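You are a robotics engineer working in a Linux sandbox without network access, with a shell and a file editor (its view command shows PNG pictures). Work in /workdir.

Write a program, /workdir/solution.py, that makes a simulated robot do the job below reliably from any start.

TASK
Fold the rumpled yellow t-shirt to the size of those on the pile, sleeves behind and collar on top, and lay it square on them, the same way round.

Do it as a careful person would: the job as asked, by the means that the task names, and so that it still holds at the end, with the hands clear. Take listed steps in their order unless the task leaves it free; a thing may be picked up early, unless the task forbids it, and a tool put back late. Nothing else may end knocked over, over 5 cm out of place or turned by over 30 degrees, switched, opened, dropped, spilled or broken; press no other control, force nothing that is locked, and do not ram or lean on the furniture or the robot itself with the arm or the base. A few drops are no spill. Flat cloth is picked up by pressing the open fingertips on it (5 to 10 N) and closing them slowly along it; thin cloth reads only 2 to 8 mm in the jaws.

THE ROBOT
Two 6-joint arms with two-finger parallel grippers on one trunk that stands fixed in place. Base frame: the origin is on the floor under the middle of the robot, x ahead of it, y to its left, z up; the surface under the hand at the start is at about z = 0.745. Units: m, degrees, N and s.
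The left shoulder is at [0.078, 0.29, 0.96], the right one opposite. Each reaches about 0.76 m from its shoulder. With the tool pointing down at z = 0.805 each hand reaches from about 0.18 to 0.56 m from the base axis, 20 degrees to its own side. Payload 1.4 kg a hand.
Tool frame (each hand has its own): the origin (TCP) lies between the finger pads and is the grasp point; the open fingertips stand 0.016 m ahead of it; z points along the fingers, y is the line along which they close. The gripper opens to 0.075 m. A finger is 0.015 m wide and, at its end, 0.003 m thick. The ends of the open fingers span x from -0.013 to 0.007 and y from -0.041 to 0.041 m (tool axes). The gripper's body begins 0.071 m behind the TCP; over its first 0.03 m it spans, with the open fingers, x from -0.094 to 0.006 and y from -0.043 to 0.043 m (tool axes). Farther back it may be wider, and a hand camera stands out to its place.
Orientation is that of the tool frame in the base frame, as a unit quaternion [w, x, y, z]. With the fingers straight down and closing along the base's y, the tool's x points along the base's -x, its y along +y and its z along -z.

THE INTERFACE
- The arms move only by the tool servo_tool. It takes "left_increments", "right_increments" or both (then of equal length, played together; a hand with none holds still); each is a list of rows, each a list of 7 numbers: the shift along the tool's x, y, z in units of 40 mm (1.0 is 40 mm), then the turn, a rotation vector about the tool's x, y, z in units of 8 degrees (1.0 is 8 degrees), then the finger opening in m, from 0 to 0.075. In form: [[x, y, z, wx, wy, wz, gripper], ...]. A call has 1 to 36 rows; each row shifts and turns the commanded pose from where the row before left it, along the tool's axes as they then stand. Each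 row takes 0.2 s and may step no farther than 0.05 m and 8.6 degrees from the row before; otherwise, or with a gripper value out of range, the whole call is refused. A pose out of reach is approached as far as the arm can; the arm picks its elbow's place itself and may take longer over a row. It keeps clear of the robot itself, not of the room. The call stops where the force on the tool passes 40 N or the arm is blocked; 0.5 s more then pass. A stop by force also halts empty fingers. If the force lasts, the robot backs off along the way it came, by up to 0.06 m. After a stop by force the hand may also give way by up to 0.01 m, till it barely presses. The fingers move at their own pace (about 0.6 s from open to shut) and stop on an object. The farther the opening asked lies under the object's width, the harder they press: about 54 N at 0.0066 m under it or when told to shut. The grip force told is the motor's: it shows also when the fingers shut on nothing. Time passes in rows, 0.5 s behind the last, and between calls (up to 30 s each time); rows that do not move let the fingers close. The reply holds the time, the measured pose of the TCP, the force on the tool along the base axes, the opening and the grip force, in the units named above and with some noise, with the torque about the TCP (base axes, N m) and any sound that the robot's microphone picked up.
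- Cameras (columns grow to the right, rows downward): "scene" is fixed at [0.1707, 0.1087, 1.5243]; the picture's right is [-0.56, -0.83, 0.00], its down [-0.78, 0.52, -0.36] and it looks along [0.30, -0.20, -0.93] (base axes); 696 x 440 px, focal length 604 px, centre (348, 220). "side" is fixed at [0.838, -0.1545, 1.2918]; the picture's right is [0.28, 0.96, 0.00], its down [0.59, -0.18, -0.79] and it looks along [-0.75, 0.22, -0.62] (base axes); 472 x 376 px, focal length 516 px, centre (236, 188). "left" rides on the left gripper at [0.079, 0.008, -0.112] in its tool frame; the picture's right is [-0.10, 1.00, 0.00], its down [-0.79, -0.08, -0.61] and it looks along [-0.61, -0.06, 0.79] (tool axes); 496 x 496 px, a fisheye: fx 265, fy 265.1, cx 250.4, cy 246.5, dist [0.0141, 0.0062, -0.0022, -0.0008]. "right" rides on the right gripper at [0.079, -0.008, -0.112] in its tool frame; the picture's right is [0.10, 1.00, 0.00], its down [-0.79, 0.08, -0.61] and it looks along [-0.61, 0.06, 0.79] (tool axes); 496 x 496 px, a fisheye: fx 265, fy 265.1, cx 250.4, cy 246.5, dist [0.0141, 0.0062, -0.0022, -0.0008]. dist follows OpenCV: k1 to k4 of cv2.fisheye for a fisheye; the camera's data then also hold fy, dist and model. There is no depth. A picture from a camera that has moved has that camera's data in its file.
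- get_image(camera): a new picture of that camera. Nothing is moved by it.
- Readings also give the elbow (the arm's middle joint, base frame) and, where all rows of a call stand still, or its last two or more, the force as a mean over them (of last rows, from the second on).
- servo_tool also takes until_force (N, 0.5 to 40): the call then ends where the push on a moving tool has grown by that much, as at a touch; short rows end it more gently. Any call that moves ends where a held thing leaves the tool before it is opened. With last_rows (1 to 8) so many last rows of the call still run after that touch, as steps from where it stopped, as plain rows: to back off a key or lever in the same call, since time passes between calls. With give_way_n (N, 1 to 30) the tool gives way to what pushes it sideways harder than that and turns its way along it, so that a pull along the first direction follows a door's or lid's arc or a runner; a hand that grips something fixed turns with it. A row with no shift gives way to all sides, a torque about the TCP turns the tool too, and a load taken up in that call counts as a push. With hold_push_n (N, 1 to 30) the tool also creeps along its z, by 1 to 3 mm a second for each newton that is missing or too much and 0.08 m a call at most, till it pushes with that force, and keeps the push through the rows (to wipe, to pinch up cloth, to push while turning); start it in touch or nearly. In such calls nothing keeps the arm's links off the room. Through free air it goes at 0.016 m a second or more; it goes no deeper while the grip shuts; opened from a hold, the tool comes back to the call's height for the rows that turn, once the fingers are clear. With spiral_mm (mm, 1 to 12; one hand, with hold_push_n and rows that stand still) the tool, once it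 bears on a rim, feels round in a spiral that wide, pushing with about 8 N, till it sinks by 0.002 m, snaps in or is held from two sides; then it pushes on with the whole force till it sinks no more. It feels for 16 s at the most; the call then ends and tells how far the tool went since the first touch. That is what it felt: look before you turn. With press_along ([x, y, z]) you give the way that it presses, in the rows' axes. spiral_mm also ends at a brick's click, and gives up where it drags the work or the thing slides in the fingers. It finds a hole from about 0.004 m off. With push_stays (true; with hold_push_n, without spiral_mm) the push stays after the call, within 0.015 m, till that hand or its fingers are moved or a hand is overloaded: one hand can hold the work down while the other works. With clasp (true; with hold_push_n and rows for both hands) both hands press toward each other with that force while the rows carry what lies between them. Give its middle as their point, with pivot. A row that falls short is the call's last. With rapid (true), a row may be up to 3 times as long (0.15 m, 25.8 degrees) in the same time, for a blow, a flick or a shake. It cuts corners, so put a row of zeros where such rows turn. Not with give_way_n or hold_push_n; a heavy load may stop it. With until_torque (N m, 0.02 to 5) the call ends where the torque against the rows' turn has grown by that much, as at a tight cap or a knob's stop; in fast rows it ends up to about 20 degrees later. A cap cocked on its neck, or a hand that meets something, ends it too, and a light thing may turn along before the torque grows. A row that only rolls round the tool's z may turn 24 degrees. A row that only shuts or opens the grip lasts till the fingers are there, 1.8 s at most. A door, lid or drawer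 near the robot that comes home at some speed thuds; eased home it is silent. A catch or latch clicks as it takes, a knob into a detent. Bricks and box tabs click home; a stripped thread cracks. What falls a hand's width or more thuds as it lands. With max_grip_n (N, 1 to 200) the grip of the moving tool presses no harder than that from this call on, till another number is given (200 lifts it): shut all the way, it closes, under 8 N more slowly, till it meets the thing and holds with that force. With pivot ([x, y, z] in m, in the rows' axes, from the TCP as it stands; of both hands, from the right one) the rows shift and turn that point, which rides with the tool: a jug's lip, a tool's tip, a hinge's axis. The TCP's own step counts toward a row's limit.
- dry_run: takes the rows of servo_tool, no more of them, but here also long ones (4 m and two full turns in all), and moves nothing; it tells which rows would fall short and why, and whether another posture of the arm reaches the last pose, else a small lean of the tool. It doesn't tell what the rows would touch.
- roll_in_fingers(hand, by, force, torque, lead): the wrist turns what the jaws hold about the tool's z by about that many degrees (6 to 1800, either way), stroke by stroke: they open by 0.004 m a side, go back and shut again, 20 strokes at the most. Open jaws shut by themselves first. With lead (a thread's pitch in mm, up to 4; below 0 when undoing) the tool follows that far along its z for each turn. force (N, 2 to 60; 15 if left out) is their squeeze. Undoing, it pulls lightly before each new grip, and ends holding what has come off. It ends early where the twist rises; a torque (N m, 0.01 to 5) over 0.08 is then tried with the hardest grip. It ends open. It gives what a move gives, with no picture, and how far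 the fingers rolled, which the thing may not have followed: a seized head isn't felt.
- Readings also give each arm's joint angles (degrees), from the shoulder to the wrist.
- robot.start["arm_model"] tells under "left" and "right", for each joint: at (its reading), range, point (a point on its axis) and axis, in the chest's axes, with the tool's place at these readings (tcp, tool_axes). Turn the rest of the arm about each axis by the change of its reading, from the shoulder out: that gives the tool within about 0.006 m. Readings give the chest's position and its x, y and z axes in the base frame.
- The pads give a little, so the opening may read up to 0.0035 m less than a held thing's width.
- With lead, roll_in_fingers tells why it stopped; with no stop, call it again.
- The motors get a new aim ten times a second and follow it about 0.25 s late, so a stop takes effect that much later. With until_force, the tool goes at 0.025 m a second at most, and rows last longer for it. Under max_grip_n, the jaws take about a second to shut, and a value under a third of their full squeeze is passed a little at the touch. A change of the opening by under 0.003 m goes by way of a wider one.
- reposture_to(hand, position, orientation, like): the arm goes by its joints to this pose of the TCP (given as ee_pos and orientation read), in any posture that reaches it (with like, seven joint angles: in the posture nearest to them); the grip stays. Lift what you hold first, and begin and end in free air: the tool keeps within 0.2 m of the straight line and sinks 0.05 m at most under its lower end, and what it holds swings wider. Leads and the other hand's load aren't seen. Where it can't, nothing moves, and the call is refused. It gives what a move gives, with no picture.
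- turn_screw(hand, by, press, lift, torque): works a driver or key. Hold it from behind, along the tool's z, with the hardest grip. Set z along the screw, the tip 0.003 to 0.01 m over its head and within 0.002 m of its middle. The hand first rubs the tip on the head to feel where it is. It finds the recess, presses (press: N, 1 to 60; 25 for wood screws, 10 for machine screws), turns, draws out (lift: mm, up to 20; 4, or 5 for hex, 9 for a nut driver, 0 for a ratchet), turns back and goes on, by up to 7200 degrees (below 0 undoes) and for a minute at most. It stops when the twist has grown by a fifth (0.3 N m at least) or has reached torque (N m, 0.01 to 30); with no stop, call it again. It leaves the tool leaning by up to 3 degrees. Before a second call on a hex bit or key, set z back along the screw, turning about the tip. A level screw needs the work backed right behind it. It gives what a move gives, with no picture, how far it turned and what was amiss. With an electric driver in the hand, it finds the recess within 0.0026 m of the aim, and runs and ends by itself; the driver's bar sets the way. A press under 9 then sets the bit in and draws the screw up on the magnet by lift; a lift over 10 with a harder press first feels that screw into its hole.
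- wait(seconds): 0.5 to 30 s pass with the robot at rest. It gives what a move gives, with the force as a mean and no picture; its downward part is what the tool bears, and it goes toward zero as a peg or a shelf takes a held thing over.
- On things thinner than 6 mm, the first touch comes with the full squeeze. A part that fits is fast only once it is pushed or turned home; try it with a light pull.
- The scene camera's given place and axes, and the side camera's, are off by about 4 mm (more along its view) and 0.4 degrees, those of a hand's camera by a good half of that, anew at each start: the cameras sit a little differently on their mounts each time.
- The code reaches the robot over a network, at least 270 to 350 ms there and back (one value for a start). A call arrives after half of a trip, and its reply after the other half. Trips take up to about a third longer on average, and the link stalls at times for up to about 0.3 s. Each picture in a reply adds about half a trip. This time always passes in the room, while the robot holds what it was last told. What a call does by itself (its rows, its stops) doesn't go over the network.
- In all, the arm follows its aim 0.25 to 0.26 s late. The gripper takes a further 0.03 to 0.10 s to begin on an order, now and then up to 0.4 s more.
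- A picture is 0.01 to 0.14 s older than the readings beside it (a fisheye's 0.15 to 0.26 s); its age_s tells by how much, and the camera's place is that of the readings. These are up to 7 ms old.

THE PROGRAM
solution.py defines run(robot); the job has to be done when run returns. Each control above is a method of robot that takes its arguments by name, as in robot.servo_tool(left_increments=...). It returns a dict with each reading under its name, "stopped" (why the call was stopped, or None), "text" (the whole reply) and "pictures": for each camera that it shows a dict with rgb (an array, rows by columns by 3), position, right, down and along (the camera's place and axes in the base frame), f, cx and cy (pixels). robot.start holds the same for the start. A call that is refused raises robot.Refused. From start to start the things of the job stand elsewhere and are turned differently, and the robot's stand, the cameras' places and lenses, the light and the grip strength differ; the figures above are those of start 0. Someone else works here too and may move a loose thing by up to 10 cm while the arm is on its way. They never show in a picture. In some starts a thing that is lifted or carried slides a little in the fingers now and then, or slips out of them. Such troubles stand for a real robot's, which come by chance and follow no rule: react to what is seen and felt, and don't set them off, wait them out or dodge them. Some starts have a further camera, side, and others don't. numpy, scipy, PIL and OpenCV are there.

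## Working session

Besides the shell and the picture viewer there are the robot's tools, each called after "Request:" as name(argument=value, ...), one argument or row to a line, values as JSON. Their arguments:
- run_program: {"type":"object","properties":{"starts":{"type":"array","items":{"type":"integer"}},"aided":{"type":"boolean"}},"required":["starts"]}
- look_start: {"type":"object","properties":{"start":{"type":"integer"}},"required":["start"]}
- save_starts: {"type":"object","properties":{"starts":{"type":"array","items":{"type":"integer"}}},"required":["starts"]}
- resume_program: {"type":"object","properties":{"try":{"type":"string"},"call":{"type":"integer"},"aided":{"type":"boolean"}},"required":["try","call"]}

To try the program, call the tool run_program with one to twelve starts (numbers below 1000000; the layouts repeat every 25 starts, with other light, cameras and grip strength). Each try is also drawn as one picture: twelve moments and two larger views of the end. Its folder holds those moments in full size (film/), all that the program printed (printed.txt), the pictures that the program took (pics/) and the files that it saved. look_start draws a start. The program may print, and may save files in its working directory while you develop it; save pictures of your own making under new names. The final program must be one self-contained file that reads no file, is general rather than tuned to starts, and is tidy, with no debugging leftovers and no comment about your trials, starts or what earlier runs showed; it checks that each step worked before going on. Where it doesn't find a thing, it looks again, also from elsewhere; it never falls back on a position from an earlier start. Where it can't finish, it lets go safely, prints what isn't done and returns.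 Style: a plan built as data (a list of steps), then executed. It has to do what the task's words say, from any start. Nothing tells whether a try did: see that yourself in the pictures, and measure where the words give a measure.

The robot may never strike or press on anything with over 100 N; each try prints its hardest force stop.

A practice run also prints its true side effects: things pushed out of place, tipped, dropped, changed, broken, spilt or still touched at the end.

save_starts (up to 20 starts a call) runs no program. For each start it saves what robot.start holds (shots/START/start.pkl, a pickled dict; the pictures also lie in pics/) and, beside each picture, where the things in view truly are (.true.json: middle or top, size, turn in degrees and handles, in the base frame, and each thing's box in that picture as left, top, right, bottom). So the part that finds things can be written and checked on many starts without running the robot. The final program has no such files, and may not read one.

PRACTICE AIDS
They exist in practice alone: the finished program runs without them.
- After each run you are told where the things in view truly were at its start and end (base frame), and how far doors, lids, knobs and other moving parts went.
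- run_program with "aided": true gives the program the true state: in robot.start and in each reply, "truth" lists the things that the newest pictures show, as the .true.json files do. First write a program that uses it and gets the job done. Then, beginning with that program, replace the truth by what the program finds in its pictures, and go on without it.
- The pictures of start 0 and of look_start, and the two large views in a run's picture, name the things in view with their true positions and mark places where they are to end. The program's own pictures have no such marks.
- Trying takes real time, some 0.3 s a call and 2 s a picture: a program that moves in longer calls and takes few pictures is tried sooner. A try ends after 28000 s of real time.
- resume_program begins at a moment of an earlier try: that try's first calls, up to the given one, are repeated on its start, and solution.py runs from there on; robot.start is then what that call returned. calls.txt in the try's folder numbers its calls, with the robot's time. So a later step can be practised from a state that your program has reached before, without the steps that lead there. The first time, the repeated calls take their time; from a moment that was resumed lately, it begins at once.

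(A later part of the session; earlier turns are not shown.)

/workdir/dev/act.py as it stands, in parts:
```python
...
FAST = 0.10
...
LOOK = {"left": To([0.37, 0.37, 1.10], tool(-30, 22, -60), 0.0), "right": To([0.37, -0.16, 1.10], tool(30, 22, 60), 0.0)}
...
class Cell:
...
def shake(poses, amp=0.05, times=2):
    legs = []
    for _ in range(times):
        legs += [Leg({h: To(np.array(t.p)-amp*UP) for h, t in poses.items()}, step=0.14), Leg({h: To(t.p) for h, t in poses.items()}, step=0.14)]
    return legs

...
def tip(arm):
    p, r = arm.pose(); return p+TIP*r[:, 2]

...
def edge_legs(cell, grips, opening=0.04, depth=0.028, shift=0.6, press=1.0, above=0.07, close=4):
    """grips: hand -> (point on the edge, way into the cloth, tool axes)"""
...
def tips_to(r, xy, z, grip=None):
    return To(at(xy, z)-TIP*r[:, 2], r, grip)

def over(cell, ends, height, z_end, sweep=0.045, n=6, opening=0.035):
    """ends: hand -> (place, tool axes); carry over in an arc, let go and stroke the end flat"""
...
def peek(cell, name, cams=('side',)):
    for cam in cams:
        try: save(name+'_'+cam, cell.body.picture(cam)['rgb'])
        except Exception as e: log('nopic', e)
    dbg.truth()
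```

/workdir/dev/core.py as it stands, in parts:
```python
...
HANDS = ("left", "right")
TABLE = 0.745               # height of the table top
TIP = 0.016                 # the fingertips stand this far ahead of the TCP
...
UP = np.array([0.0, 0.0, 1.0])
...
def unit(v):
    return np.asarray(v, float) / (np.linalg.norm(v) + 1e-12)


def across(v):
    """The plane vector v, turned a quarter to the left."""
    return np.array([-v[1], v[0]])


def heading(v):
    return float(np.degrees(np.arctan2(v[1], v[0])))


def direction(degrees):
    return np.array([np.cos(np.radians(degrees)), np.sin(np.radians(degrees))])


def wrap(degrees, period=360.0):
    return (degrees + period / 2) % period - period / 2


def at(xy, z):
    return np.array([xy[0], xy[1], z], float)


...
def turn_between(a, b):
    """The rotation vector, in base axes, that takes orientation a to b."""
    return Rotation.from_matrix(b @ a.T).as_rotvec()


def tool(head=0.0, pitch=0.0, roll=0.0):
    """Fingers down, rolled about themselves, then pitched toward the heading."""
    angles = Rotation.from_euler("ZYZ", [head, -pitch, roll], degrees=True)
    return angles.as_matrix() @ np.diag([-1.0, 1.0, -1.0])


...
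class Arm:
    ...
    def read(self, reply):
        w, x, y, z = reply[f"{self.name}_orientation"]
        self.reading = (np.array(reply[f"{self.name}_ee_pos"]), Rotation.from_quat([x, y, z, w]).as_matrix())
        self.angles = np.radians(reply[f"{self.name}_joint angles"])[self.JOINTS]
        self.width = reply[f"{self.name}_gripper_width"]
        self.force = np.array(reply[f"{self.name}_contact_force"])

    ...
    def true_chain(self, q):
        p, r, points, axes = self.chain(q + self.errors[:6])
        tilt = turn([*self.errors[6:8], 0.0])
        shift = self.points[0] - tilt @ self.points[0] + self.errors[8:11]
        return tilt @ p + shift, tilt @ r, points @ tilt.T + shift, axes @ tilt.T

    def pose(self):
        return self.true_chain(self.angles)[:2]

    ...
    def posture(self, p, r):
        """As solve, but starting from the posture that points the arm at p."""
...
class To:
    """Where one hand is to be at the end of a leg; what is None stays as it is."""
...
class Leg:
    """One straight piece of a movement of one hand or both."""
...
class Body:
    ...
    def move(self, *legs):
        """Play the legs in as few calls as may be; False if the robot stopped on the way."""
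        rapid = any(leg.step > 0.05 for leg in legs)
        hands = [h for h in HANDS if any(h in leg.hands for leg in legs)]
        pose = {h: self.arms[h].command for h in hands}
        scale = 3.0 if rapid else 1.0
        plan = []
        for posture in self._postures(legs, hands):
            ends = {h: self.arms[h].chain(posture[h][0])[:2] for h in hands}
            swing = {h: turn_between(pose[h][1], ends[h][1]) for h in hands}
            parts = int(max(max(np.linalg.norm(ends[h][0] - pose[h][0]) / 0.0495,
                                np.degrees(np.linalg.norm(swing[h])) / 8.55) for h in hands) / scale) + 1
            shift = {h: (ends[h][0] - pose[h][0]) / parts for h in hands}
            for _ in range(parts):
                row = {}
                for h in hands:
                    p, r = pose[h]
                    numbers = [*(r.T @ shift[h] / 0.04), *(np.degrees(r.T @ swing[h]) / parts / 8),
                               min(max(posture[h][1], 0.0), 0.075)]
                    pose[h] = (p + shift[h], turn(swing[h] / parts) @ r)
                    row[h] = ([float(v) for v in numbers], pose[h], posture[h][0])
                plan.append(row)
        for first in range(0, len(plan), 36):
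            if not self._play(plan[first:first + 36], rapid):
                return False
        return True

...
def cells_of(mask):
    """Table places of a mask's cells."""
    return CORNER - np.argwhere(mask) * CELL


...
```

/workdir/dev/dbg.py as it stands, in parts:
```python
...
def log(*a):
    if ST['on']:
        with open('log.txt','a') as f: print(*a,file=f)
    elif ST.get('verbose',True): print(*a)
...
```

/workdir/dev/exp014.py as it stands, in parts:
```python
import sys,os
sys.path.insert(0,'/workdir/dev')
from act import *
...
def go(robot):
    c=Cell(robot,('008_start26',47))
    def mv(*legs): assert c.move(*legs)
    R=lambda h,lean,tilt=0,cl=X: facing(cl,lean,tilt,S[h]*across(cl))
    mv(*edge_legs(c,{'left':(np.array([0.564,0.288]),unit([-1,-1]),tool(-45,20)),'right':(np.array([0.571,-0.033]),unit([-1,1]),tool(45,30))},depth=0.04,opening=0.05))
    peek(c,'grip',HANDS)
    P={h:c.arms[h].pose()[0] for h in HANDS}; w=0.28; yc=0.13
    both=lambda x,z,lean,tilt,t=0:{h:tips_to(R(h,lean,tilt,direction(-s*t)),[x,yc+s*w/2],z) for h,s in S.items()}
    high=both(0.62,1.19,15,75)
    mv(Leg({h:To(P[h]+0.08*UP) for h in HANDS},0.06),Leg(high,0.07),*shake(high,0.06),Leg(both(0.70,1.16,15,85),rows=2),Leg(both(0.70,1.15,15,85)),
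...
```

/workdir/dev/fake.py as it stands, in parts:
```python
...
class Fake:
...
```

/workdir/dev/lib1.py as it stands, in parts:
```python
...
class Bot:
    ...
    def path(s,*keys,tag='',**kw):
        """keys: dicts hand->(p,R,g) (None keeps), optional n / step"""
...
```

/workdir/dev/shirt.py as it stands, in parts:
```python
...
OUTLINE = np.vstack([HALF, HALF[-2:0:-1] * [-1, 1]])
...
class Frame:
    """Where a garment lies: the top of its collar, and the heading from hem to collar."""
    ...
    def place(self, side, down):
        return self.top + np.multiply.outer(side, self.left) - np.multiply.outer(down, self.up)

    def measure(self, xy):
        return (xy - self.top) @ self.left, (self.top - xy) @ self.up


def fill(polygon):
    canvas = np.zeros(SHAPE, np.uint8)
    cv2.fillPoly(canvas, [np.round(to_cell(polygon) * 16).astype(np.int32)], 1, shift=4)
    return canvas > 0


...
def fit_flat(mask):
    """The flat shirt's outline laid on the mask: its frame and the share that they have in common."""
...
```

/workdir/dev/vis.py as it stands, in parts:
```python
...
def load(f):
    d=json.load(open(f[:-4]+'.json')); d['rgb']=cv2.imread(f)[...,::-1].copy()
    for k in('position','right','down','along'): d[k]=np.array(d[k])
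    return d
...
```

```bash
cd /workdir; cat >> dev/act.py <<'E'

SIDE = dict(zip(HANDS, (1, -1)))

def axes_for(arm, xy, head, least=0.0, z=TABLE):
    """Tool axes that reach xy with the fingertips level, leaning toward the heading as nearly as may be."""
    bearing, reach = arm.bearing(xy), arm.reach(xy)
    options = []
    for off in np.arange(-108, 109, 4):
        for pitch in np.arange(least, 50, 4):
            if reach + 0.043*(np.cos(np.radians(off))-1) - 0.0047*pitch*np.cos(np.radians(off)) < 0.455:
                options.append((abs(wrap(bearing+off-head)) + 0.6*pitch, bearing+off, pitch)); break
    for _, h, pitch in sorted(options)[:20]:
        r = tool(h, pitch); p = at(xy, z+0.03) - TIP*r[:, 2]
        here, frame = arm.true_chain(arm.posture(p, r))[:2]
        if np.linalg.norm(here-p) < 0.002 and np.linalg.norm(turn_between(r, frame)) < 0.06:
            log('   axes', arm.name, np.round(xy, 3), 'wanted', round(wrap(head)), 'got', round(h), pitch)
            return r
    log('   NO AXES', arm.name, xy, head)
    return tool(bearing, 48)
E
cat > solution.py <<'E'
import sys,os
sys.path.insert(0,'/workdir/dev')
from act import *
from shirt import *
S=SIDE; X=np.array([1.0,0]); Y=np.array([0,1.0])
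def run(robot):
    try: go(robot)
    except AssertionError: log('ABORT')
def go(robot):
    c=Cell(robot,('008_start26',47)); A=c.arms
    def mv(*legs): assert c.move(*legs)
    mv(*edge_legs(c,{'left':(np.array([0.564,0.288]),unit([-1,-1]),tool(-45,20)),'right':(np.array([0.571,-0.033]),unit([-1,1]),tool(45,30))},depth=0.04,opening=0.05))
    P={h:A[h].pose()[0] for h in HANDS}
    f=Frame(np.array([0.215,0.135]),170)
    def both(down,z,pitch,w=0.28):
        xy={h:f.place(-s*w/2,down) for h,s in S.items()}
        return {h:tips_to(tool(A[h].bearing(xy[h])*0.6-s*10,pitch),xy[h],z) for h,s in S.items()}
    mv(Leg({h:To(P[h]+0.08*UP) for h in HANDS},0.06),Leg(both(0.2,1.19,65),0.07))
    for w in (0.28,0.305,0.33,0.355):
        if w>0.29: mv(Leg(both(0.2,1.19,65,w)))
        log('STRETCH',w,np.linalg.norm(tip(A['left'])-tip(A['right'])))
    high=both(0.2,1.19,65)
    end={h:f.place(-s*0.14,0.405) for h,s in S.items()}; R={h:axes_for(A[h],end[h],f.head+180-s*45) for h,s in S.items()}
    mv(Leg(high),*shake(high,0.06),Leg(both(0.0,1.18,60),0.05),Leg(both(0.0,1.17,60),rows=2),Leg(both(0.0,1.15,60)),
       Leg({h:tips_to(R[h],end[h]+0.07*f.up,0.775) for h in HANDS},0.05),Leg({h:tips_to(R[h],end[h],0.757) for h in HANDS},0.025),
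       Leg({h:tips_to(R[h],end[h]-0.007*f.up,0.76,0.035) for h in HANDS},rows=3),Leg({h:tips_to(R[h],end[h]-0.01*f.up,0.84) for h in HANDS}))
    views,mask=c.survey('flat')
    f,iou=fit_flat(mask); log('fit',f,iou); assert iou>0.85
    T=lambda h,xy: axes_for(A[h],xy,f.head+180)
    for h,s in S.items():
        mv(*edge_legs(c,{h:(f.place(-s*0.16,0.395),s*f.left,T(h,f.place(-s*0.15,0.395)))}))
        e=f.place(-s*0.052,0.395)
        mv(*over(c,{h:(e,T(h,f.place(-s*0.02,0.395)))},0.033,TABLE+0.012,sweep=0.035),Leg({h:LOOK[h]},FAST))
    views,mask=c.survey('hems')
    side,down=f.measure(cells_of(mask)); cuff={}
    for h,s in S.items():
        k=(-s*side>np.percentile(-s*side,99.8)-0.004); d=down[k].mean()+0.034
        cuff[h]=(-s*np.max(-s*side[abs(down-d)<0.004]),d); log('cuff',cuff[h])
    mv(*edge_legs(c,{h:(f.place(*cuff[h]),s*f.left,T(h,f.place(*cuff[h]))) for h,s in S.items()}))
    for h,s in S.items():
        e=f.place(s*0.005,0.14)
        mv(*over(c,{h:(e,T(h,f.place(s*0.03,0.14)))},0.08,TABLE+(0.014 if s>0 else 0.02),sweep=0.05),Leg({h:LOOK[h]},FAST))
    views,mask=c.survey('sleeves'); peek(c,'strip')
    side,down=f.measure(cells_of(mask)); end=np.percentile(down[abs(side)<0.07],99.5); edge=np.percentile(side[down>end-0.05],[1,99]); log('strip',edge,end)
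    assert abs(edge[1]-edge[0]-0.19)<0.04
    mv(*edge_legs(c,{h:(f.place(e,end),unit(f.up+s*f.left),axes_for(A[h],f.place(e,end-0.01),f.head+180-s*45,25)) for (h,s),e in zip(S.items(),edge)},depth=0.042,opening=0.055,shift=0.4))
    peek(c,'grip',HANDS)
    legs=over(c,{h:(f.place(-s*0.08,0.065),axes_for(A[h],f.place(-s*0.08,0.03),f.head+180-s*105,25)) for h,s in S.items()},0.13,TABLE+0.025,n=8,sweep=0.03)
    mv(*legs)
    views,mask=c.survey('package'); peek(c,'package')
    side,down=f.measure(cells_of(mask)); end=np.percentile(down,99.5); edge=np.percentile(side[down>end-0.05],[1,99]); log('package',edge,end,np.ptp(side),np.ptp(down))
    mid=edge.mean()
    mv(*edge_legs(c,{h:(f.place(mid-s*0.075,end),f.up,axes_for(A[h],f.place(mid-s*0.075,end-0.01),f.head+180-s*90,22)) for h,s in S.items()},depth=0.045,opening=0.06,close=5,shift=0.3,press=0.8))
    peek(c,'grip',('left','right','side'))
    pile=dbg.ST['pile']; g=Frame(np.array(pile['centre'][:2])+0.1145*direction(pile['yaw']+90),pile['yaw']+90); log(g)
    def pair(fr,xy,z,pitch,turned,w=0.15):
        return {h:tips_to(tool(fr-s*turned,pitch),xy+s*w/2*across(direction(fr)),z) for h,s in S.items()}
    mv(Leg(pair(f.head+180,f.place(mid,end-0.04),0.86,25,90),0.04),Leg(pair(f.head+180,f.place(mid,end-0.14),1.0,30,80),0.04))
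    peek(c,'hang',('side','scene'))
    def above(down,z):
        xy={h:g.place(s*0.075,down) for h,s in S.items()}
        return {'left':tips_to(tool(A['left'].bearing(xy['left'])-10,np.interp(A['left'].reach(xy['left']),[0.5,0.7],[25,68])+(z-0.8)*70),xy['left'],z),
                'right':tips_to(tool(g.head+75,25),xy['right'],z)}
    mv(Leg(above(0.06,1.05),0.04),Leg(above(0.0,1.03),0.02))
    peek(c,'above',('side','scene'))
    mv(Leg(above(0.0,0.99),0.02),Leg(above(0.16,0.85),0.025),Leg(above(0.205,0.805),0.02))
    peek(c,'down',('side','scene'))
    mv(Leg({h:To(t.p,t.r,0.05) for h,t in above(0.213,0.808).items()},rows=3),Leg(above(0.235,0.81),0.02),Leg(above(0.235,0.89)))
    mv(Leg({'left':LOOK['left'],'right':To([0.42,-0.42,1.05],tool(-20,15,-60))},FAST))
    peek(c,'end',('scene','side','right'))
E
cat > dev/ft.py <<'E'
import sys;sys.path.insert(0,'..')
from fake import *
import dbg,pickle,solution,act
from shirt import *
f=Fake(26)
arms,_,_=pickle.load(open('../runs/008_start26/s047.pkl','rb'))
for h in HANDS: f.arms[h].command,f.arms[h].goal=arms[h].command,arms[h].goal
def survey(self,name='',before=(),**k):
    self.move(*before,Leg(act.LOOK,act.FAST)); fr=Frame(np.array([0.215,0.135]),170.0)
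    L={'sleeves':0.425,'package':0.225}.get(name)
    return None,fill(fr.place(*(OUTLINE if L is None else np.array([(0.095,0),(0.095,L),(-0.095,L),(-0.095,0)])).T))
act.Cell.survey=survey; solution.peek=lambda *a:None
solution.run(f)
E
cd dev; python3 ft.py | cut -c1-200
```

```text
#48 [0s cpu1.0 t=3.5] n=13 | l [0.539, 0.271, 0.742] e[0, 0, 0] F[0, 0, 1] w4.0 | r [0.544, -0.017, 0.74] e[0, 0, 0] F[-1, 0, 0] w4.0
   TXT ['']
#49 [0s cpu1.1 t=5.9] n=8 | l [0.422, 0.242, 1.197] e[0, 0, 0] F[0, 0, 1] w4.0 | r [0.376, -0.046, 1.197] e[0, 0, 0] F[-1, 0, 0] w4.0
   TXT ['']
STRETCH 0.28 0.27999722312936376
#50 [0s cpu1.1 t=7.0] n=1 | l [0.424, 0.254, 1.197] e[0, 0, 0] F[0, 0, 1] w4.0 | r [0.373, -0.058, 1.197] e[0, 0, 0] F[-1, 0, 0] w4.0
   TXT ['']
STRETCH 0.305 0.30500161116194185
#51 [0s cpu1.1 t=8.0] n=1 | l [0.427, 0.266, 1.197] e[0, 0, 0] F[0, 0, 1] w4.0 | r [0.371, -0.07, 1.197] e[0, 0, 0] F[-1, 0, 0] w4.0
   TXT ['']
STRETCH 0.33 0.3300015443926464
#52 [0s cpu1.1 t=9.1] n=1 | l [0.429, 0.278, 1.197] e[0, 0, 0] F[0, 0, 1] w4.0 | r [0.369, -0.082, 1.197] e[0, 0, 0] F[-1, 0, 0] w4.0
   TXT ['']
STRETCH 0.355 0.35500143975873893
   axes left [0.638 0.203] wanted -55 got -54 36.0
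   axes right [ 0.59  -0.073] wanted 35 got 35 28.0
#53 [1s cpu1.7 t=16.3] n=32 | l [0.642, 0.208, 0.853] e[0, 0, 0] F[0, 0, 1] w35.0 | r [0.593, -0.079, 0.854] e[0, 0, 0] F[-1, 0, 0] w35.0
   TXT ['']
#54 [1s cpu1.8 t=18.2] n=5 | l [0.37, 0.37, 1.1] e[0, 0, 0] F[0, 0, 1] w4.0 | r [0.37, -0.16, 1.1] e[0, 0, 0] F[-1, 0, 0] w4.0
   TXT ['']
fit Frame(top=array([0.21509011, 0.13490934]), head=np.float64(169.98061491287712)) 0.99785224550486
   axes left [0.63  0.214] wanted -10 got -9 28.0
#55 [1s cpu2.0 t=22.0] n=15 | l [0.621, 0.205, 0.74] e[0, 0, 0] F[0, 0, 1] w4.0
   TXT ['']
   axes left [0.608 0.086] wanted -10 got -9 32.0
#56 [1s cpu2.1 t=26.9] n=20 | l [0.37, 0.37, 1.1] e[0, 0, 0] F[0, 0, 1] w4.0
   TXT ['']
   axes right [ 0.578 -0.082] wanted -10 got -9 28.0
#57 [2s cpu2.3 t=30.5] n=14 | r [0.572, -0.07, 0.74] e[0, 0, 0] F[-1, 0, 0] w4.0
   TXT ['']
   axes right [0.601 0.046] wanted -10 got -3 48.0
#58 [2s cpu2.5 t=35.1] n=19 | r [0.37, -0.16, 1.1] e[0, 0, 0] F[-1, 0, 0] w4.0
   TXT ['']
#59 [2s cpu2.5 t=36.2] n=1 | l [0.37, 0.37, 1.1] e[0, 0, 0] F[0, 0, 1] w4.0 | r [0.37, -0.16, 1.1] e[0, 0, 0] F[-1, 0, 0] w4.0
   TXT ['']
cuff (np.float64(-0.2235902689923626), np.float64(0.14703013054069436))
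cuff (np.float64(0.22326981326640882), np.float64(0.14643784511976687))
   axes left [0.399 0.33 ] wanted -10 got -11 0.0
   axes right [ 0.32 -0.11] wanted -10 got -12 0.0
#60 [2s cpu2.7 t=40.0] n=15 | l [0.395, 0.31, 0.748] e[0, 0, 0] F[0, 0, 1] w4.0 | r [0.324, -0.091, 0.749] e[0, 0, 0] F[-1, 0, 0] w4.0
   TXT ['']
   axes left [0.348 0.081] wanted -10 got -9 0.0
#61 [2s cpu2.9 t=46.3] n=27 | l [0.37, 0.37, 1.1] e[0, 0, 0] F[0, 0, 1] w4.0
   TXT ['']
   axes right [0.358 0.14 ] wanted -10 got -8 28.0
#62 [2s cpu3.1 t=52.5] n=27 | r [0.37, -0.16, 1.1] e[0, 0, 0] F[-1, 0, 0] w4.0
   TXT ['']
#63 [3s cpu3.2 t=53.6] n=1 | l [0.37, 0.37, 1.1] e[0, 0, 0] F[0, 0, 1] w4.0 | r [0.37, -0.16, 1.1] e[0, 0, 0] F[-1, 0, 0] w4.0
   TXT ['']
strip [-0.09354661  0.0935893 ] 0.42323210803182454
   axes left [0.638 0.155] wanted -55 got -54 37
   axes right [ 0.606 -0.029] wanted 35 got 34 37
#64 [3s cpu3.4 t=57.2] n=14 | l [0.622, 0.147, 0.739] e[0, 0, 0] F[0, 0, 1] w4.0 | r [0.593, -0.015, 0.739] e[0, 0, 0] F[-1, 0, 0] w4.0
   TXT ['']
   axes left [0.259 0.208] wanted -115 got -117 25
   axes right [0.231 0.051] wanted 95 got 96 25
#65 [3s cpu3.6 t=62.9] n=24 | l [0.249, 0.217, 0.854] e[0, 0, 0] F[0, 0, 1] w35.0 | r [0.219, 0.046, 0.855] e[0, 0, 0] F[-1, 0, 0] w35.0
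   TXT ['']
#66 [3s cpu3.7 t=64.5] n=4 | l [0.37, 0.37, 1.1] e[0, 0, 0] F[0, 0, 1] w4.0 | r [0.37, -0.16, 1.1] e[0, 0, 0] F[-1, 0, 0] w4.0
   TXT ['']
package [-0.09476791  0.09411675] 0.22512740289599567 0.19278798167539707 0.2279748963928177
   axes left [0.44  0.172] wanted -100 got -99 22
   axes right [0.414 0.024] wanted 80 got 78 22
#67 [3s cpu3.8 t=68.2] n=14 | l [0.427, 0.18, 0.748] e[0, 0, 0] F[0, 0, 1] w4.0 | r [0.399, 0.021, 0.746] e[0, 0, 0] F[-1, 0, 0] w4.0
   TXT ['']
Frame(top=array([ 0.51749689, -0.24352344]), head=17.0)
#68 [3s cpu3.9 t=70.9] n=9 | l [0.312, 0.202, 1.014] e[0, 0, 0] F[0, 0, 1] w4.0 | r [0.283, 0.039, 1.014] e[0, 0, 0] F[-1, 0, 0] w4.0
   TXT ['']
#69 [3s cpu4.1 t=74.7] n=15 | l [0.487, -0.159, 1.035] e[0, 0, 0] F[0, 0, 1] w4.0 | r [0.539, -0.322, 1.044] e[0, 0, 0] F[-1, 0, 0] w4.0
   TXT ['']
#70 [4s cpu4.3 t=78.5] n=15 | l [0.297, -0.221, 0.817] e[0, 0, 0] F[0, 0, 1] w4.0 | r [0.344, -0.382, 0.82] e[0, 0, 0] F[-1, 0, 0] w4.0
   TXT ['']
#71 [4s cpu4.3 t=80.8] n=7 | l [0.268, -0.229, 0.901] e[0, 0, 0] F[0, 0, 1] w50.0 | r [0.315, -0.391, 0.905] e[0, 0, 0] F[-1, 0, 0] w50.0
   TXT ['']
#72 [4s cpu4.5 t=83.5] n=9 | l [0.37, 0.37, 1.1] e[0, 0, 0] F[0, 0, 1] w4.0 | r [0.42, -0.42, 1.05] e[0, 0, 0] F[-1, 0, 0] w50.0
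   TXT ['']
```

Request:
resume_program(
  try="008_start26",
  call=47,
  aided=true,
)

```text
start 26: the program ran to its end; ended at 184 s after 20 calls; force stops 0; side effects: small tee is still touched; picture: runs/016_start26/film.png
truly, at the start (base frame, m): small yellow t-shirt middle [0.386, 0.139, 0.779], its own corners (two of the hem, then the upper outer ends) [[0.377, 0.102, 0.747], [0.364, 0.159, 0.747], [0.374, 0.238, 0.746], [0.441, 0.103, 0.746]], the middle of its top edge [0.38, 0.17, 0.803], 19% lying open; folded red t-shirt middle [0.408, -0.277, 0.776], turned -73.0 degrees; folded blue t-shirt middle [0.406, -0.27, 0.755], turned -75.0 degrees
truly, at the end (base frame, m): small yellow t-shirt middle [0.398, 0.076, 0.754], its own corners (two of the hem, then the upper outer ends) [[0.582, 0.142, 0.754], [0.579, 0.064, 0.766], [0.293, -0.059, 0.746], [0.351, 0.158, 0.772]], the middle of its top edge [0.218, 0.115, 0.747], 57% lying open; folded blue t-shirt middle [0.406, -0.27, 0.755], turned -75.0 degrees; folded red t-shirt middle [0.408, -0.277, 0.776], turned -73.0 degrees
```

```bash
cd /workdir; cut -c1-330 runs/016_start26/log.txt; COLS=4 SC=1.0 python3 dev/surv.py 016 26
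```

```text
#48 [20s cpu0.9 t=136.3] n=13 | l [0.552, 0.272, 0.76] e[14, 1, 18] F[2, 2, 6] w1.9 | r [0.561, -0.009, 0.763] e[17, 8, 23] F[3, 2, 4] w2.9
#49 [40s cpu1.0 t=139.1] n=8 | l [0.423, 0.241, 1.196] e[1, -1, -1] F[-1, 1, -1] w1.9 | r [0.377, -0.042, 1.192] e[1, 4, -5] F[3, 1, 1] w2.9
STRETCH 0.28 0.27503114554133956
#50 [47s cpu1.0 t=140.2] n=1 | l [0.423, 0.248, 1.196] e[-1, -6, -1] F[-1, -2, -3] w1.9 | r [0.374, -0.049, 1.197] e[1, 8, 0] F[1, 2, 0] w2.9
STRETCH 0.305 0.2898969449816891
#51 [56s cpu1.0 t=141.4] n=1 | l [0.423, 0.253, 1.196] e[-3, -13, -1] F[-2, -3, -4] w1.9 | r [0.371, -0.057, 1.198] e[0, 13, 1] F[1, 5, 2] w2.9
STRETCH 0.33 0.3027830959647705
#52 [66s cpu1.1 t=142.5] n=1 | l [0.423, 0.257, 1.195] e[-5, -21, -1] F[-2, -6, -2] w1.9 | r [0.367, -0.064, 1.198] e[-2, 18, 2] F[3, 7, 4] w2.9
STRETCH 0.355 0.31361697548959455
   axes left [0.638 0.203] wanted -55 got -54 36.0
   axes right [ 0.59  -0.073] wanted 35 got 35 28.0
#53 [109s cpu1.5 t=150.2] n=32 | l [0.643, 0.21, 0.85] e[1, 2, -3] F[-11, 2, -1] w35.3 | r [0.592, -0.08, 0.84] e[-1, 0, -14] F[-2, -1, -2] w34.6
#54 [112s cpu1.5 t=152.1] n=5 | l [0.369, 0.363, 1.103] e[-1, -7, 3] F[0, -1, 2] w0.0 | r [0.375, -0.158, 1.094] e[5, 2, -6] F[2, 1, 1] w0.0
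#55 pic scene
#56 pic left
#57 pic right
   truth [[0.647, 0.22, 0.753], [0.587, -0.088, 0.747], [0.268, -0.051, 0.746], [0.35, 0.281, 0.754]] neck [0.207, 0.121, 0.747] open 0.92 top 0.785
saved 1 flat
fit Frame(top=array([0.19875381, 0.12993434]), head=np.float64(171.19313659556133)) 0.9145322116805977
   axes left [0.612 0.218] wanted -9 got -8 24.0
#58 [131s cpu2.0 t=158.4] n=15 | l [0.616, 0.211, 0.76] e[12, 2, 19] F[-7, 3, 4] w2.9
   axes left [0.592 0.089] wanted -9 got -10 28.0
#59 [153s cpu2.2 t=163.4] n=20 | l [0.373, 0.369, 1.094] e[3, -1, -6] F[1, -1, -2] w0.0
   axes right [ 0.566 -0.079] wanted -9 got -8 24.0
#60 [165s cpu2.3 t=167.2] n=14 | r [0.572, -0.065, 0.763] e[11, 3, 22] F[-6, -5, 5] w2.4
   axes right [0.586 0.05 ] wanted -9 got -6 48.0
#61 [189s cpu2.5 t=172.1] n=19 | r [0.372, -0.161, 1.101] e[2, -1, 1] F[2, 2, 3] w0.0
#62 [191s cpu2.5 t=173.2] n=1 | l [0.373, 0.37, 1.094] e[3, 0, -6] F[0, 0, -1] w0.0 | r [0.372, -0.161, 1.101] e[2, -1, 1] F[0, 0, 0] w0.0
#63 pic scene
#64 pic left
#65 pic right
   truth [[0.62, 0.113, 0.756], [0.6, 0.033, 0.767], [0.294, -0.057, 0.746], [0.363, 0.283, 0.754]] neck [0.219, 0.119, 0.747] open 0.78 top 0.782
saved 2 hems
cuff (np.float64(-0.18077824226917716), np.float64(0.1762338793858721))
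cuff (np.float64(0.1895083407828038), np.float64(0.1502309172936773))
   axes left [0.401 0.282] wanted -9 got -7 0.0
   axes right [ 0.318 -0.08 ] wanted -9 got -8 0.0
#66 [211s cpu2.9 t=179.5] n=15 | l [0.404, 0.264, 0.759] e[7, 2, 11] F[0, 2, 8] w3.4 | r [0.325, -0.061, 0.762] e[3, 0, 13] F[-2, -4, 7] w3.8
   axes left [0.333 0.079] wanted -9 got -7 0.0
#67 [241s cpu3.0 t=183.6] n=27 | l [0.336, 0.093, 0.78] e[0, 0, 0] F[0, 2, 0] w34.8
   TXT ['left hand out of reach, approached as far as the arm can: row 16 (row 16: the arm would meet the other arm; short by 0.015 m and 0.0 degrees)']
ABORT
```

View /workdir/pics/v.jpg

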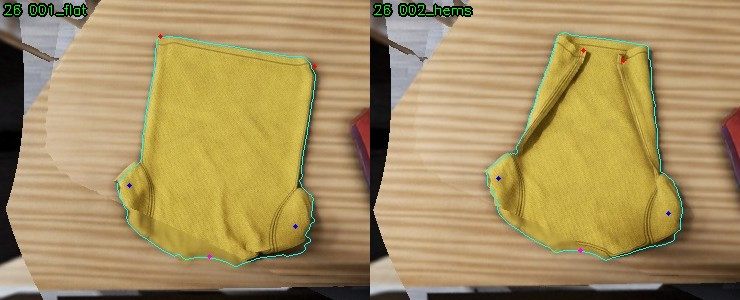

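View /workdir/runs/016_start26/film.png

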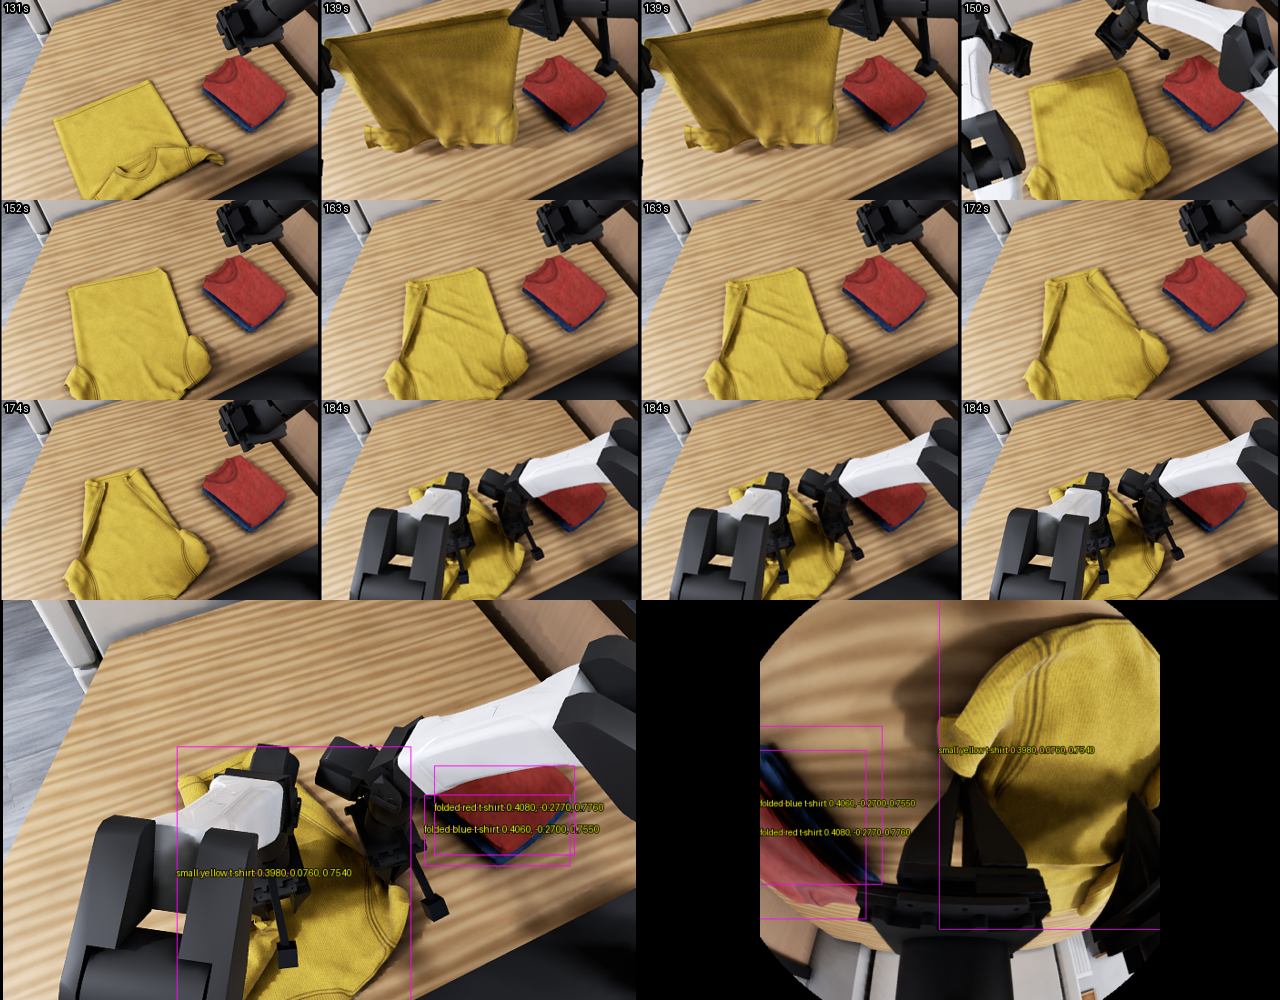

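```bash
cd /workdir; ls runs/016_start26/film runs/016_start26/pics; cat runs/016_start26/calls.txt | tail -24 | cut -c1-150
```

```text
runs/016_start26/film:
00_131s.png
01_139s.png
02_139s.png
03_150s.png
04_152s.png
05_163s.png
06_163s.png
07_172s.png
08_174s.png
09_184s.png
10_184s.png
11_184s.png

runs/016_start26/pics:
064_right.json
064_right.png
074_scene.json
074_scene.png
075_left.json
075_left.png
076_right.json
076_right.png
084_scene.json
084_scene.png
085_left.json
085_left.png
086_right.json
086_right.png
44 130.5 s servo_tool
45 130.9 s get_image
46 131.5 s get_image
47 132.1 s get_image
48 136.3 s servo_tool
49 139.1 s servo_tool
50 140.2 s servo_tool
51 141.4 s servo_tool
52 142.5 s servo_tool
53 150.2 s servo_tool
54 152.1 s servo_tool
55 152.4 s get_image
56 153.0 s get_image
57 153.6 s get_image
58 158.4 s servo_tool
59 163.4 s servo_tool
60 167.2 s servo_tool
61 172.1 s servo_tool
62 173.2 s servo_tool
63 173.6 s get_image
64 174.1 s get_image
65 174.7 s get_image
66 179.5 s servo_tool
67 183.6 s servo_tool
```

```bash
cd /workdir; cat >> dev/act.py <<'E'

def hang_axes(arm, xy, z):
    """Tool axes for holding something up high."""
    pitch = np.interp(arm.reach(xy), [0.2, 0.7], [58, 85]) + (z-1.2)*100
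    return tool(arm.bearing(xy)*0.8, min(pitch, 88))

def hem_corners(frame, inset=0.0):
    """side -> (corner of the hem, diagonal way into the cloth)"""
    return {s: (frame.place(s*(0.16-inset), 0.425-inset), unit(frame.up-s*frame.left)) for s in (1, -1)}

def corner_axes(arm, xy, inward, least=15):
    """Closing along the diagonal, with the camera on the hand's own side."""
    heads = [heading(inward)+t for t in (90, -90)]
    head = min(heads, key=lambda a: abs(wrap(a-arm.bearing(xy)+SIDE[arm.name]*60)))
    head = np.clip(wrap(head), -120, 120)
    return axes_for(arm, xy, head, least)

def turn_over(cell, grips, target, sides, name='lay'):
    """grips: hand -> (corner, inward); sides: hand -> side of the target frame at which the hand ends"""
    A = cell.arms
    if not cell.move(*edge_legs(cell, {h: (p, w, corner_axes(A[h], p+0.02*w, w)) for h, (p, w) in grips.items()}, depth=0.04, opening=0.05)): return False
    if min(A[h].width for h in HANDS) < 0.0008: return False
    P = {h: tip(A[h]) for h in HANDS}; middle = (P['left']+P['right'])[:2]/2
    def held(centre, z, half=None):
        half = half if half is not None else {h: sides[h]*0.14*target.left for h in HANDS}
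        return {h: tips_to(hang_axes(A[h], centre+half[h], z), centre+half[h], z) for h in HANDS}
    first = unit((P['left']-P['right'])[:2])*0.14
    high = held(middle*0.5+0.5*np.array([0.45, 0.12]), 1.23, {'left': first, 'right': -first})
    ends = {h: hem_corners(target, 0.02)[sides[h]] for h in HANDS}
    R = {h: corner_axes(A[h], *ends[h], 10) for h in HANDS}
    low = lambda back, z, grip=None: {h: tips_to(R[h], ends[h][0]+back*target.up, z, grip) for h in HANDS}
    start = target.place(0, -0.01)
    if not cell.move(Leg({h: To(A[h].pose()[0]+0.08*UP) for h in HANDS}, 0.06), Leg(high, 0.07), *shake(high, 0.06),
                     Leg(held(start, 1.20), 0.05), Leg(held(start, 1.18), rows=2)): return False
    peek(cell, name+'_hang', ('scene',))
    return cell.move(Leg(held(start, 1.155)), Leg(low(0.07, 0.775), 0.05), Leg(low(0.0, 0.757), 0.025),
                     Leg(low(-0.007, 0.76, 0.035), rows=3), Leg(low(-0.02, 0.76), 0.02), Leg(low(-0.02, 0.84)))
E
python3 - <<'E'
s=open('/workdir/solution.py').read()
a=s.index("    mv(*edge_legs(c,{'left':(np.array([0.564"); b=s.index("    views,mask=c.survey('flat')")
s=s[:a]+"""    assert turn_over(c,{'left':(np.array([0.564,0.288]),unit([-1,-1])),'right':(np.array([0.571,-0.033]),unit([-1,1]))},Frame(np.array([0.675,0.12]),0),{'left':1,'right':-1})
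    views,mask=c.survey('up')
    f,iou=fit_flat(mask); log('fit',f,iou); assert iou>0.85
    assert turn_over(c,{h:hem_corners(f)[s] for h,s in S.items()},Frame(np.array([0.22,0.14]),170),{'left':-1,'right':1})
"""+s[b:]
a=s.index("    mv(*edge_legs(c,{h:(f.place(*cuff[h])"); b=s.index("        e=f.place(s*0.005,0.14)")
s=s[:a]+"""    for h,s in S.items():
        mv(*edge_legs(c,{h:(f.place(*cuff[h]),s*f.left,T(h,f.place(*cuff[h])))}))
"""+s[b:]
open('/workdir/solution.py','w').write(s)
s=open('/workdir/dev/ft.py').read()
s=s.replace("fr=Frame(np.array([0.215,0.135]),170.0)","fr=Frame(np.array([0.675,0.12]),0.0) if name=='up' else Frame(np.array([0.215,0.135]),170.0)").replace("solution.peek=lambda","act.peek=solution.peek=lambda")
open('/workdir/dev/ft.py','w').write(s)
E
cd dev; python3 ft.py | grep -v "TXT \[''\]" | cut -c1-200 | head -32
```

```text
   axes left [0.55  0.274] wanted -45 got -43 15
   axes right [ 0.557 -0.019] wanted 45 got 46 27
#48 [0s cpu1.1 t=3.5] n=13 | l [0.54, 0.27, 0.743] e[0, 0, 0] F[0, 0, 1] w4.0 | r [0.545, -0.017, 0.74] e[0, 0, 0] F[-1, 0, 0] w4.0
   axes left [0.27 0.26] wanted -120 got -119 10
   axes right [ 0.27 -0.02] wanted 120 got 121 10
#49 [1s cpu1.3 t=7.9] n=18 | l [0.669, 0.261, 1.183] e[0, 0, 0] F[0, 0, 1] w4.0 | r [0.67, -0.025, 1.182] e[0, 0, 0] F[-1, 0, 0] w4.0
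#50 [1s cpu1.6 t=16.0] n=36 | l [0.251, 0.262, 0.829] e[0, 0, 0] F[0, 0, 1] w35.0 | r [0.251, -0.022, 0.829] e[0, 0, 0] F[-1, 0, 0] w35.0
#51 [1s cpu1.6 t=17.0] n=1 | l [0.251, 0.262, 0.856] e[0, 0, 0] F[0, 0, 1] w35.0 | r [0.251, -0.022, 0.856] e[0, 0, 0] F[-1, 0, 0] w35.0
#52 [1s cpu1.6 t=18.6] n=4 | l [0.37, 0.37, 1.1] e[0, 0, 0] F[0, 0, 1] w4.0 | r [0.37, -0.16, 1.1] e[0, 0, 0] F[-1, 0, 0] w4.0
fit Frame(top=array([0.67433695, 0.11980032]), head=np.float64(0.0037665335304382097)) 1.0
   axes left [0.263 0.266] wanted -120 got -118 15
   axes right [ 0.263 -0.026] wanted 120 got 121 15
#53 [1s cpu1.8 t=22.1] n=13 | l [0.273, 0.262, 0.75] e[0, 0, 0] F[0, 0, 1] w4.0 | r [0.273, -0.022, 0.748] e[0, 0, 0] F[-1, 0, 0] w4.0
   axes left [0.643 0.208] wanted -55 got -53 38
   axes right [ 0.595 -0.068] wanted 35 got 35 30
#54 [1s cpu2.1 t=27.1] n=21 | l [0.221, 0.281, 1.189] e[0, 0, 0] F[0, 0, 1] w4.0 | r [0.177, -0.008, 1.187] e[0, 0, 0] F[-1, 0, 0] w4.0
#55 [2s cpu2.3 t=32.2] n=21 | l [0.657, 0.212, 0.853] e[0, 0, 0] F[0, 0, 1] w35.0 | r [0.608, -0.076, 0.854] e[0, 0, 0] F[-1, 0, 0] w35.0
#56 [2s cpu2.3 t=34.0] n=5 | l [0.37, 0.37, 1.1] e[0, 0, 0] F[0, 0, 1] w4.0 | r [0.37, -0.16, 1.1] e[0, 0, 0] F[-1, 0, 0] w4.0
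fit Frame(top=array([0.21509011, 0.13490934]), head=np.float64(169.98061491287712)) 0.99785224550486
   axes left [0.63  0.214] wanted -10 got -9 28.0
#57 [2s cpu2.5 t=37.9] n=15 | l [0.621, 0.205, 0.74] e[0, 0, 0] F[0, 0, 1] w4.0
   axes left [0.608 0.086] wanted -10 got -9 32.0
#58 [2s cpu2.6 t=42.8] n=20 | l [0.37, 0.37, 1.1] e[0, 0, 0] F[0, 0, 1] w4.0
   axes right [ 0.578 -0.082] wanted -10 got -9 28.0
#59 [2s cpu2.7 t=46.4] n=14 | r [0.572, -0.07, 0.74] e[0, 0, 0] F[-1, 0, 0] w4.0
   axes right [0.601 0.046] wanted -10 got -3 48.0
#60 [2s cpu2.9 t=51.0] n=19 | r [0.37, -0.16, 1.1] e[0, 0, 0] F[-1, 0, 0] w4.0
#61 [2s cpu2.9 t=52.1] n=1 | l [0.37, 0.37, 1.1] e[0, 0, 0] F[0, 0, 1] w4.0 | r [0.37, -0.16, 1.1] e[0, 0, 0] F[-1, 0, 0] w4.0
cuff (np.float64(-0.2235902689923626), np.float64(0.14703013054069436))
cuff (np.float64(0.22326981326640882), np.float64(0.14643784511976687))
   axes left [0.399 0.33 ] wanted -10 got -11 0.0
#62 [2s cpu3.0 t=55.7] n=14 | l [0.395, 0.31, 0.748] e[0, 0, 0] F[0, 0, 1] w4.0
```

```bash
cd /workdir; sed -i 's/rapid = any(leg.step > 0.05 for leg in legs)/rapid = any(leg.step > 0.045 for leg in legs)/' dev/core.py; sed -i 's/start = target.place(0, -0.01)/start = target.place(0, 0.0)/' dev/act.py; cd dev; python3 ft.py | grep -v "TXT \[''\]" | grep -v axes | cut -c1-60 | head -12
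```

```text
#48 [0s cpu0.8 t=3.5] n=13 | l [0.54, 0.27, 0.743] e[0, 0, 0
#49 [1s cpu1.1 t=7.9] n=18 | l [0.659, 0.261, 1.183] e[0, 0,
#50 [1s cpu1.3 t=13.6] n=24 | l [0.251, 0.262, 0.856] e[0, 0
#51 [1s cpu1.3 t=15.2] n=4 | l [0.37, 0.37, 1.1] e[0, 0, 0] 
fit Frame(top=array([0.67433695, 0.11980032]), head=np.float
#52 [1s cpu1.6 t=18.7] n=13 | l [0.273, 0.262, 0.75] e[0, 0,
#53 [1s cpu1.8 t=23.7] n=21 | l [0.231, 0.279, 1.189] e[0, 0
#54 [2s cpu2.2 t=28.8] n=21 | l [0.657, 0.212, 0.853] e[0, 0
#55 [2s cpu2.2 t=30.6] n=5 | l [0.37, 0.37, 1.1] e[0, 0, 0] 
fit Frame(top=array([0.21509011, 0.13490934]), head=np.float
#56 [2s cpu2.5 t=34.5] n=15 | l [0.621, 0.205, 0.74] e[0, 0,
#57 [2s cpu2.6 t=39.3] n=20 | l [0.37, 0.37, 1.1] e[0, 0, 0]
```

Request:
resume_program(
  try="008_start26",
  call=47,
  aided=true,
)

```text
start 26: the program ran to its end; ended at 258 s after 60 calls; force stops 0; side effects: none; picture: runs/017_start26/film.png
truly, at the start (base frame, m): small yellow t-shirt middle [0.386, 0.139, 0.779], its own corners (two of the hem, then the upper outer ends) [[0.377, 0.102, 0.747], [0.364, 0.159, 0.747], [0.374, 0.238, 0.746], [0.441, 0.103, 0.746]], the middle of its top edge [0.38, 0.17, 0.803], 19% lying open; folded red t-shirt middle [0.408, -0.277, 0.776], turned -73.0 degrees; folded blue t-shirt middle [0.406, -0.27, 0.755], turned -75.0 degrees
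truly, at the end (base frame, m): small yellow t-shirt middle [0.4, -0.286, 0.8], its own corners (two of the hem, then the upper outer ends) [[0.429, -0.175, 0.789], [0.494, -0.363, 0.76], [0.427, -0.296, 0.791], [0.412, -0.256, 0.81]], the middle of its top edge [0.52, -0.253, 0.787], 32% lying open; folded red t-shirt middle [0.408, -0.277, 0.776], turned -73.0 degrees; folded blue t-shirt middle [0.406, -0.27, 0.755], turned -75.0 degrees; pet mat middle [0.715, -0.725, 0.912], turned -90.0 degrees
```

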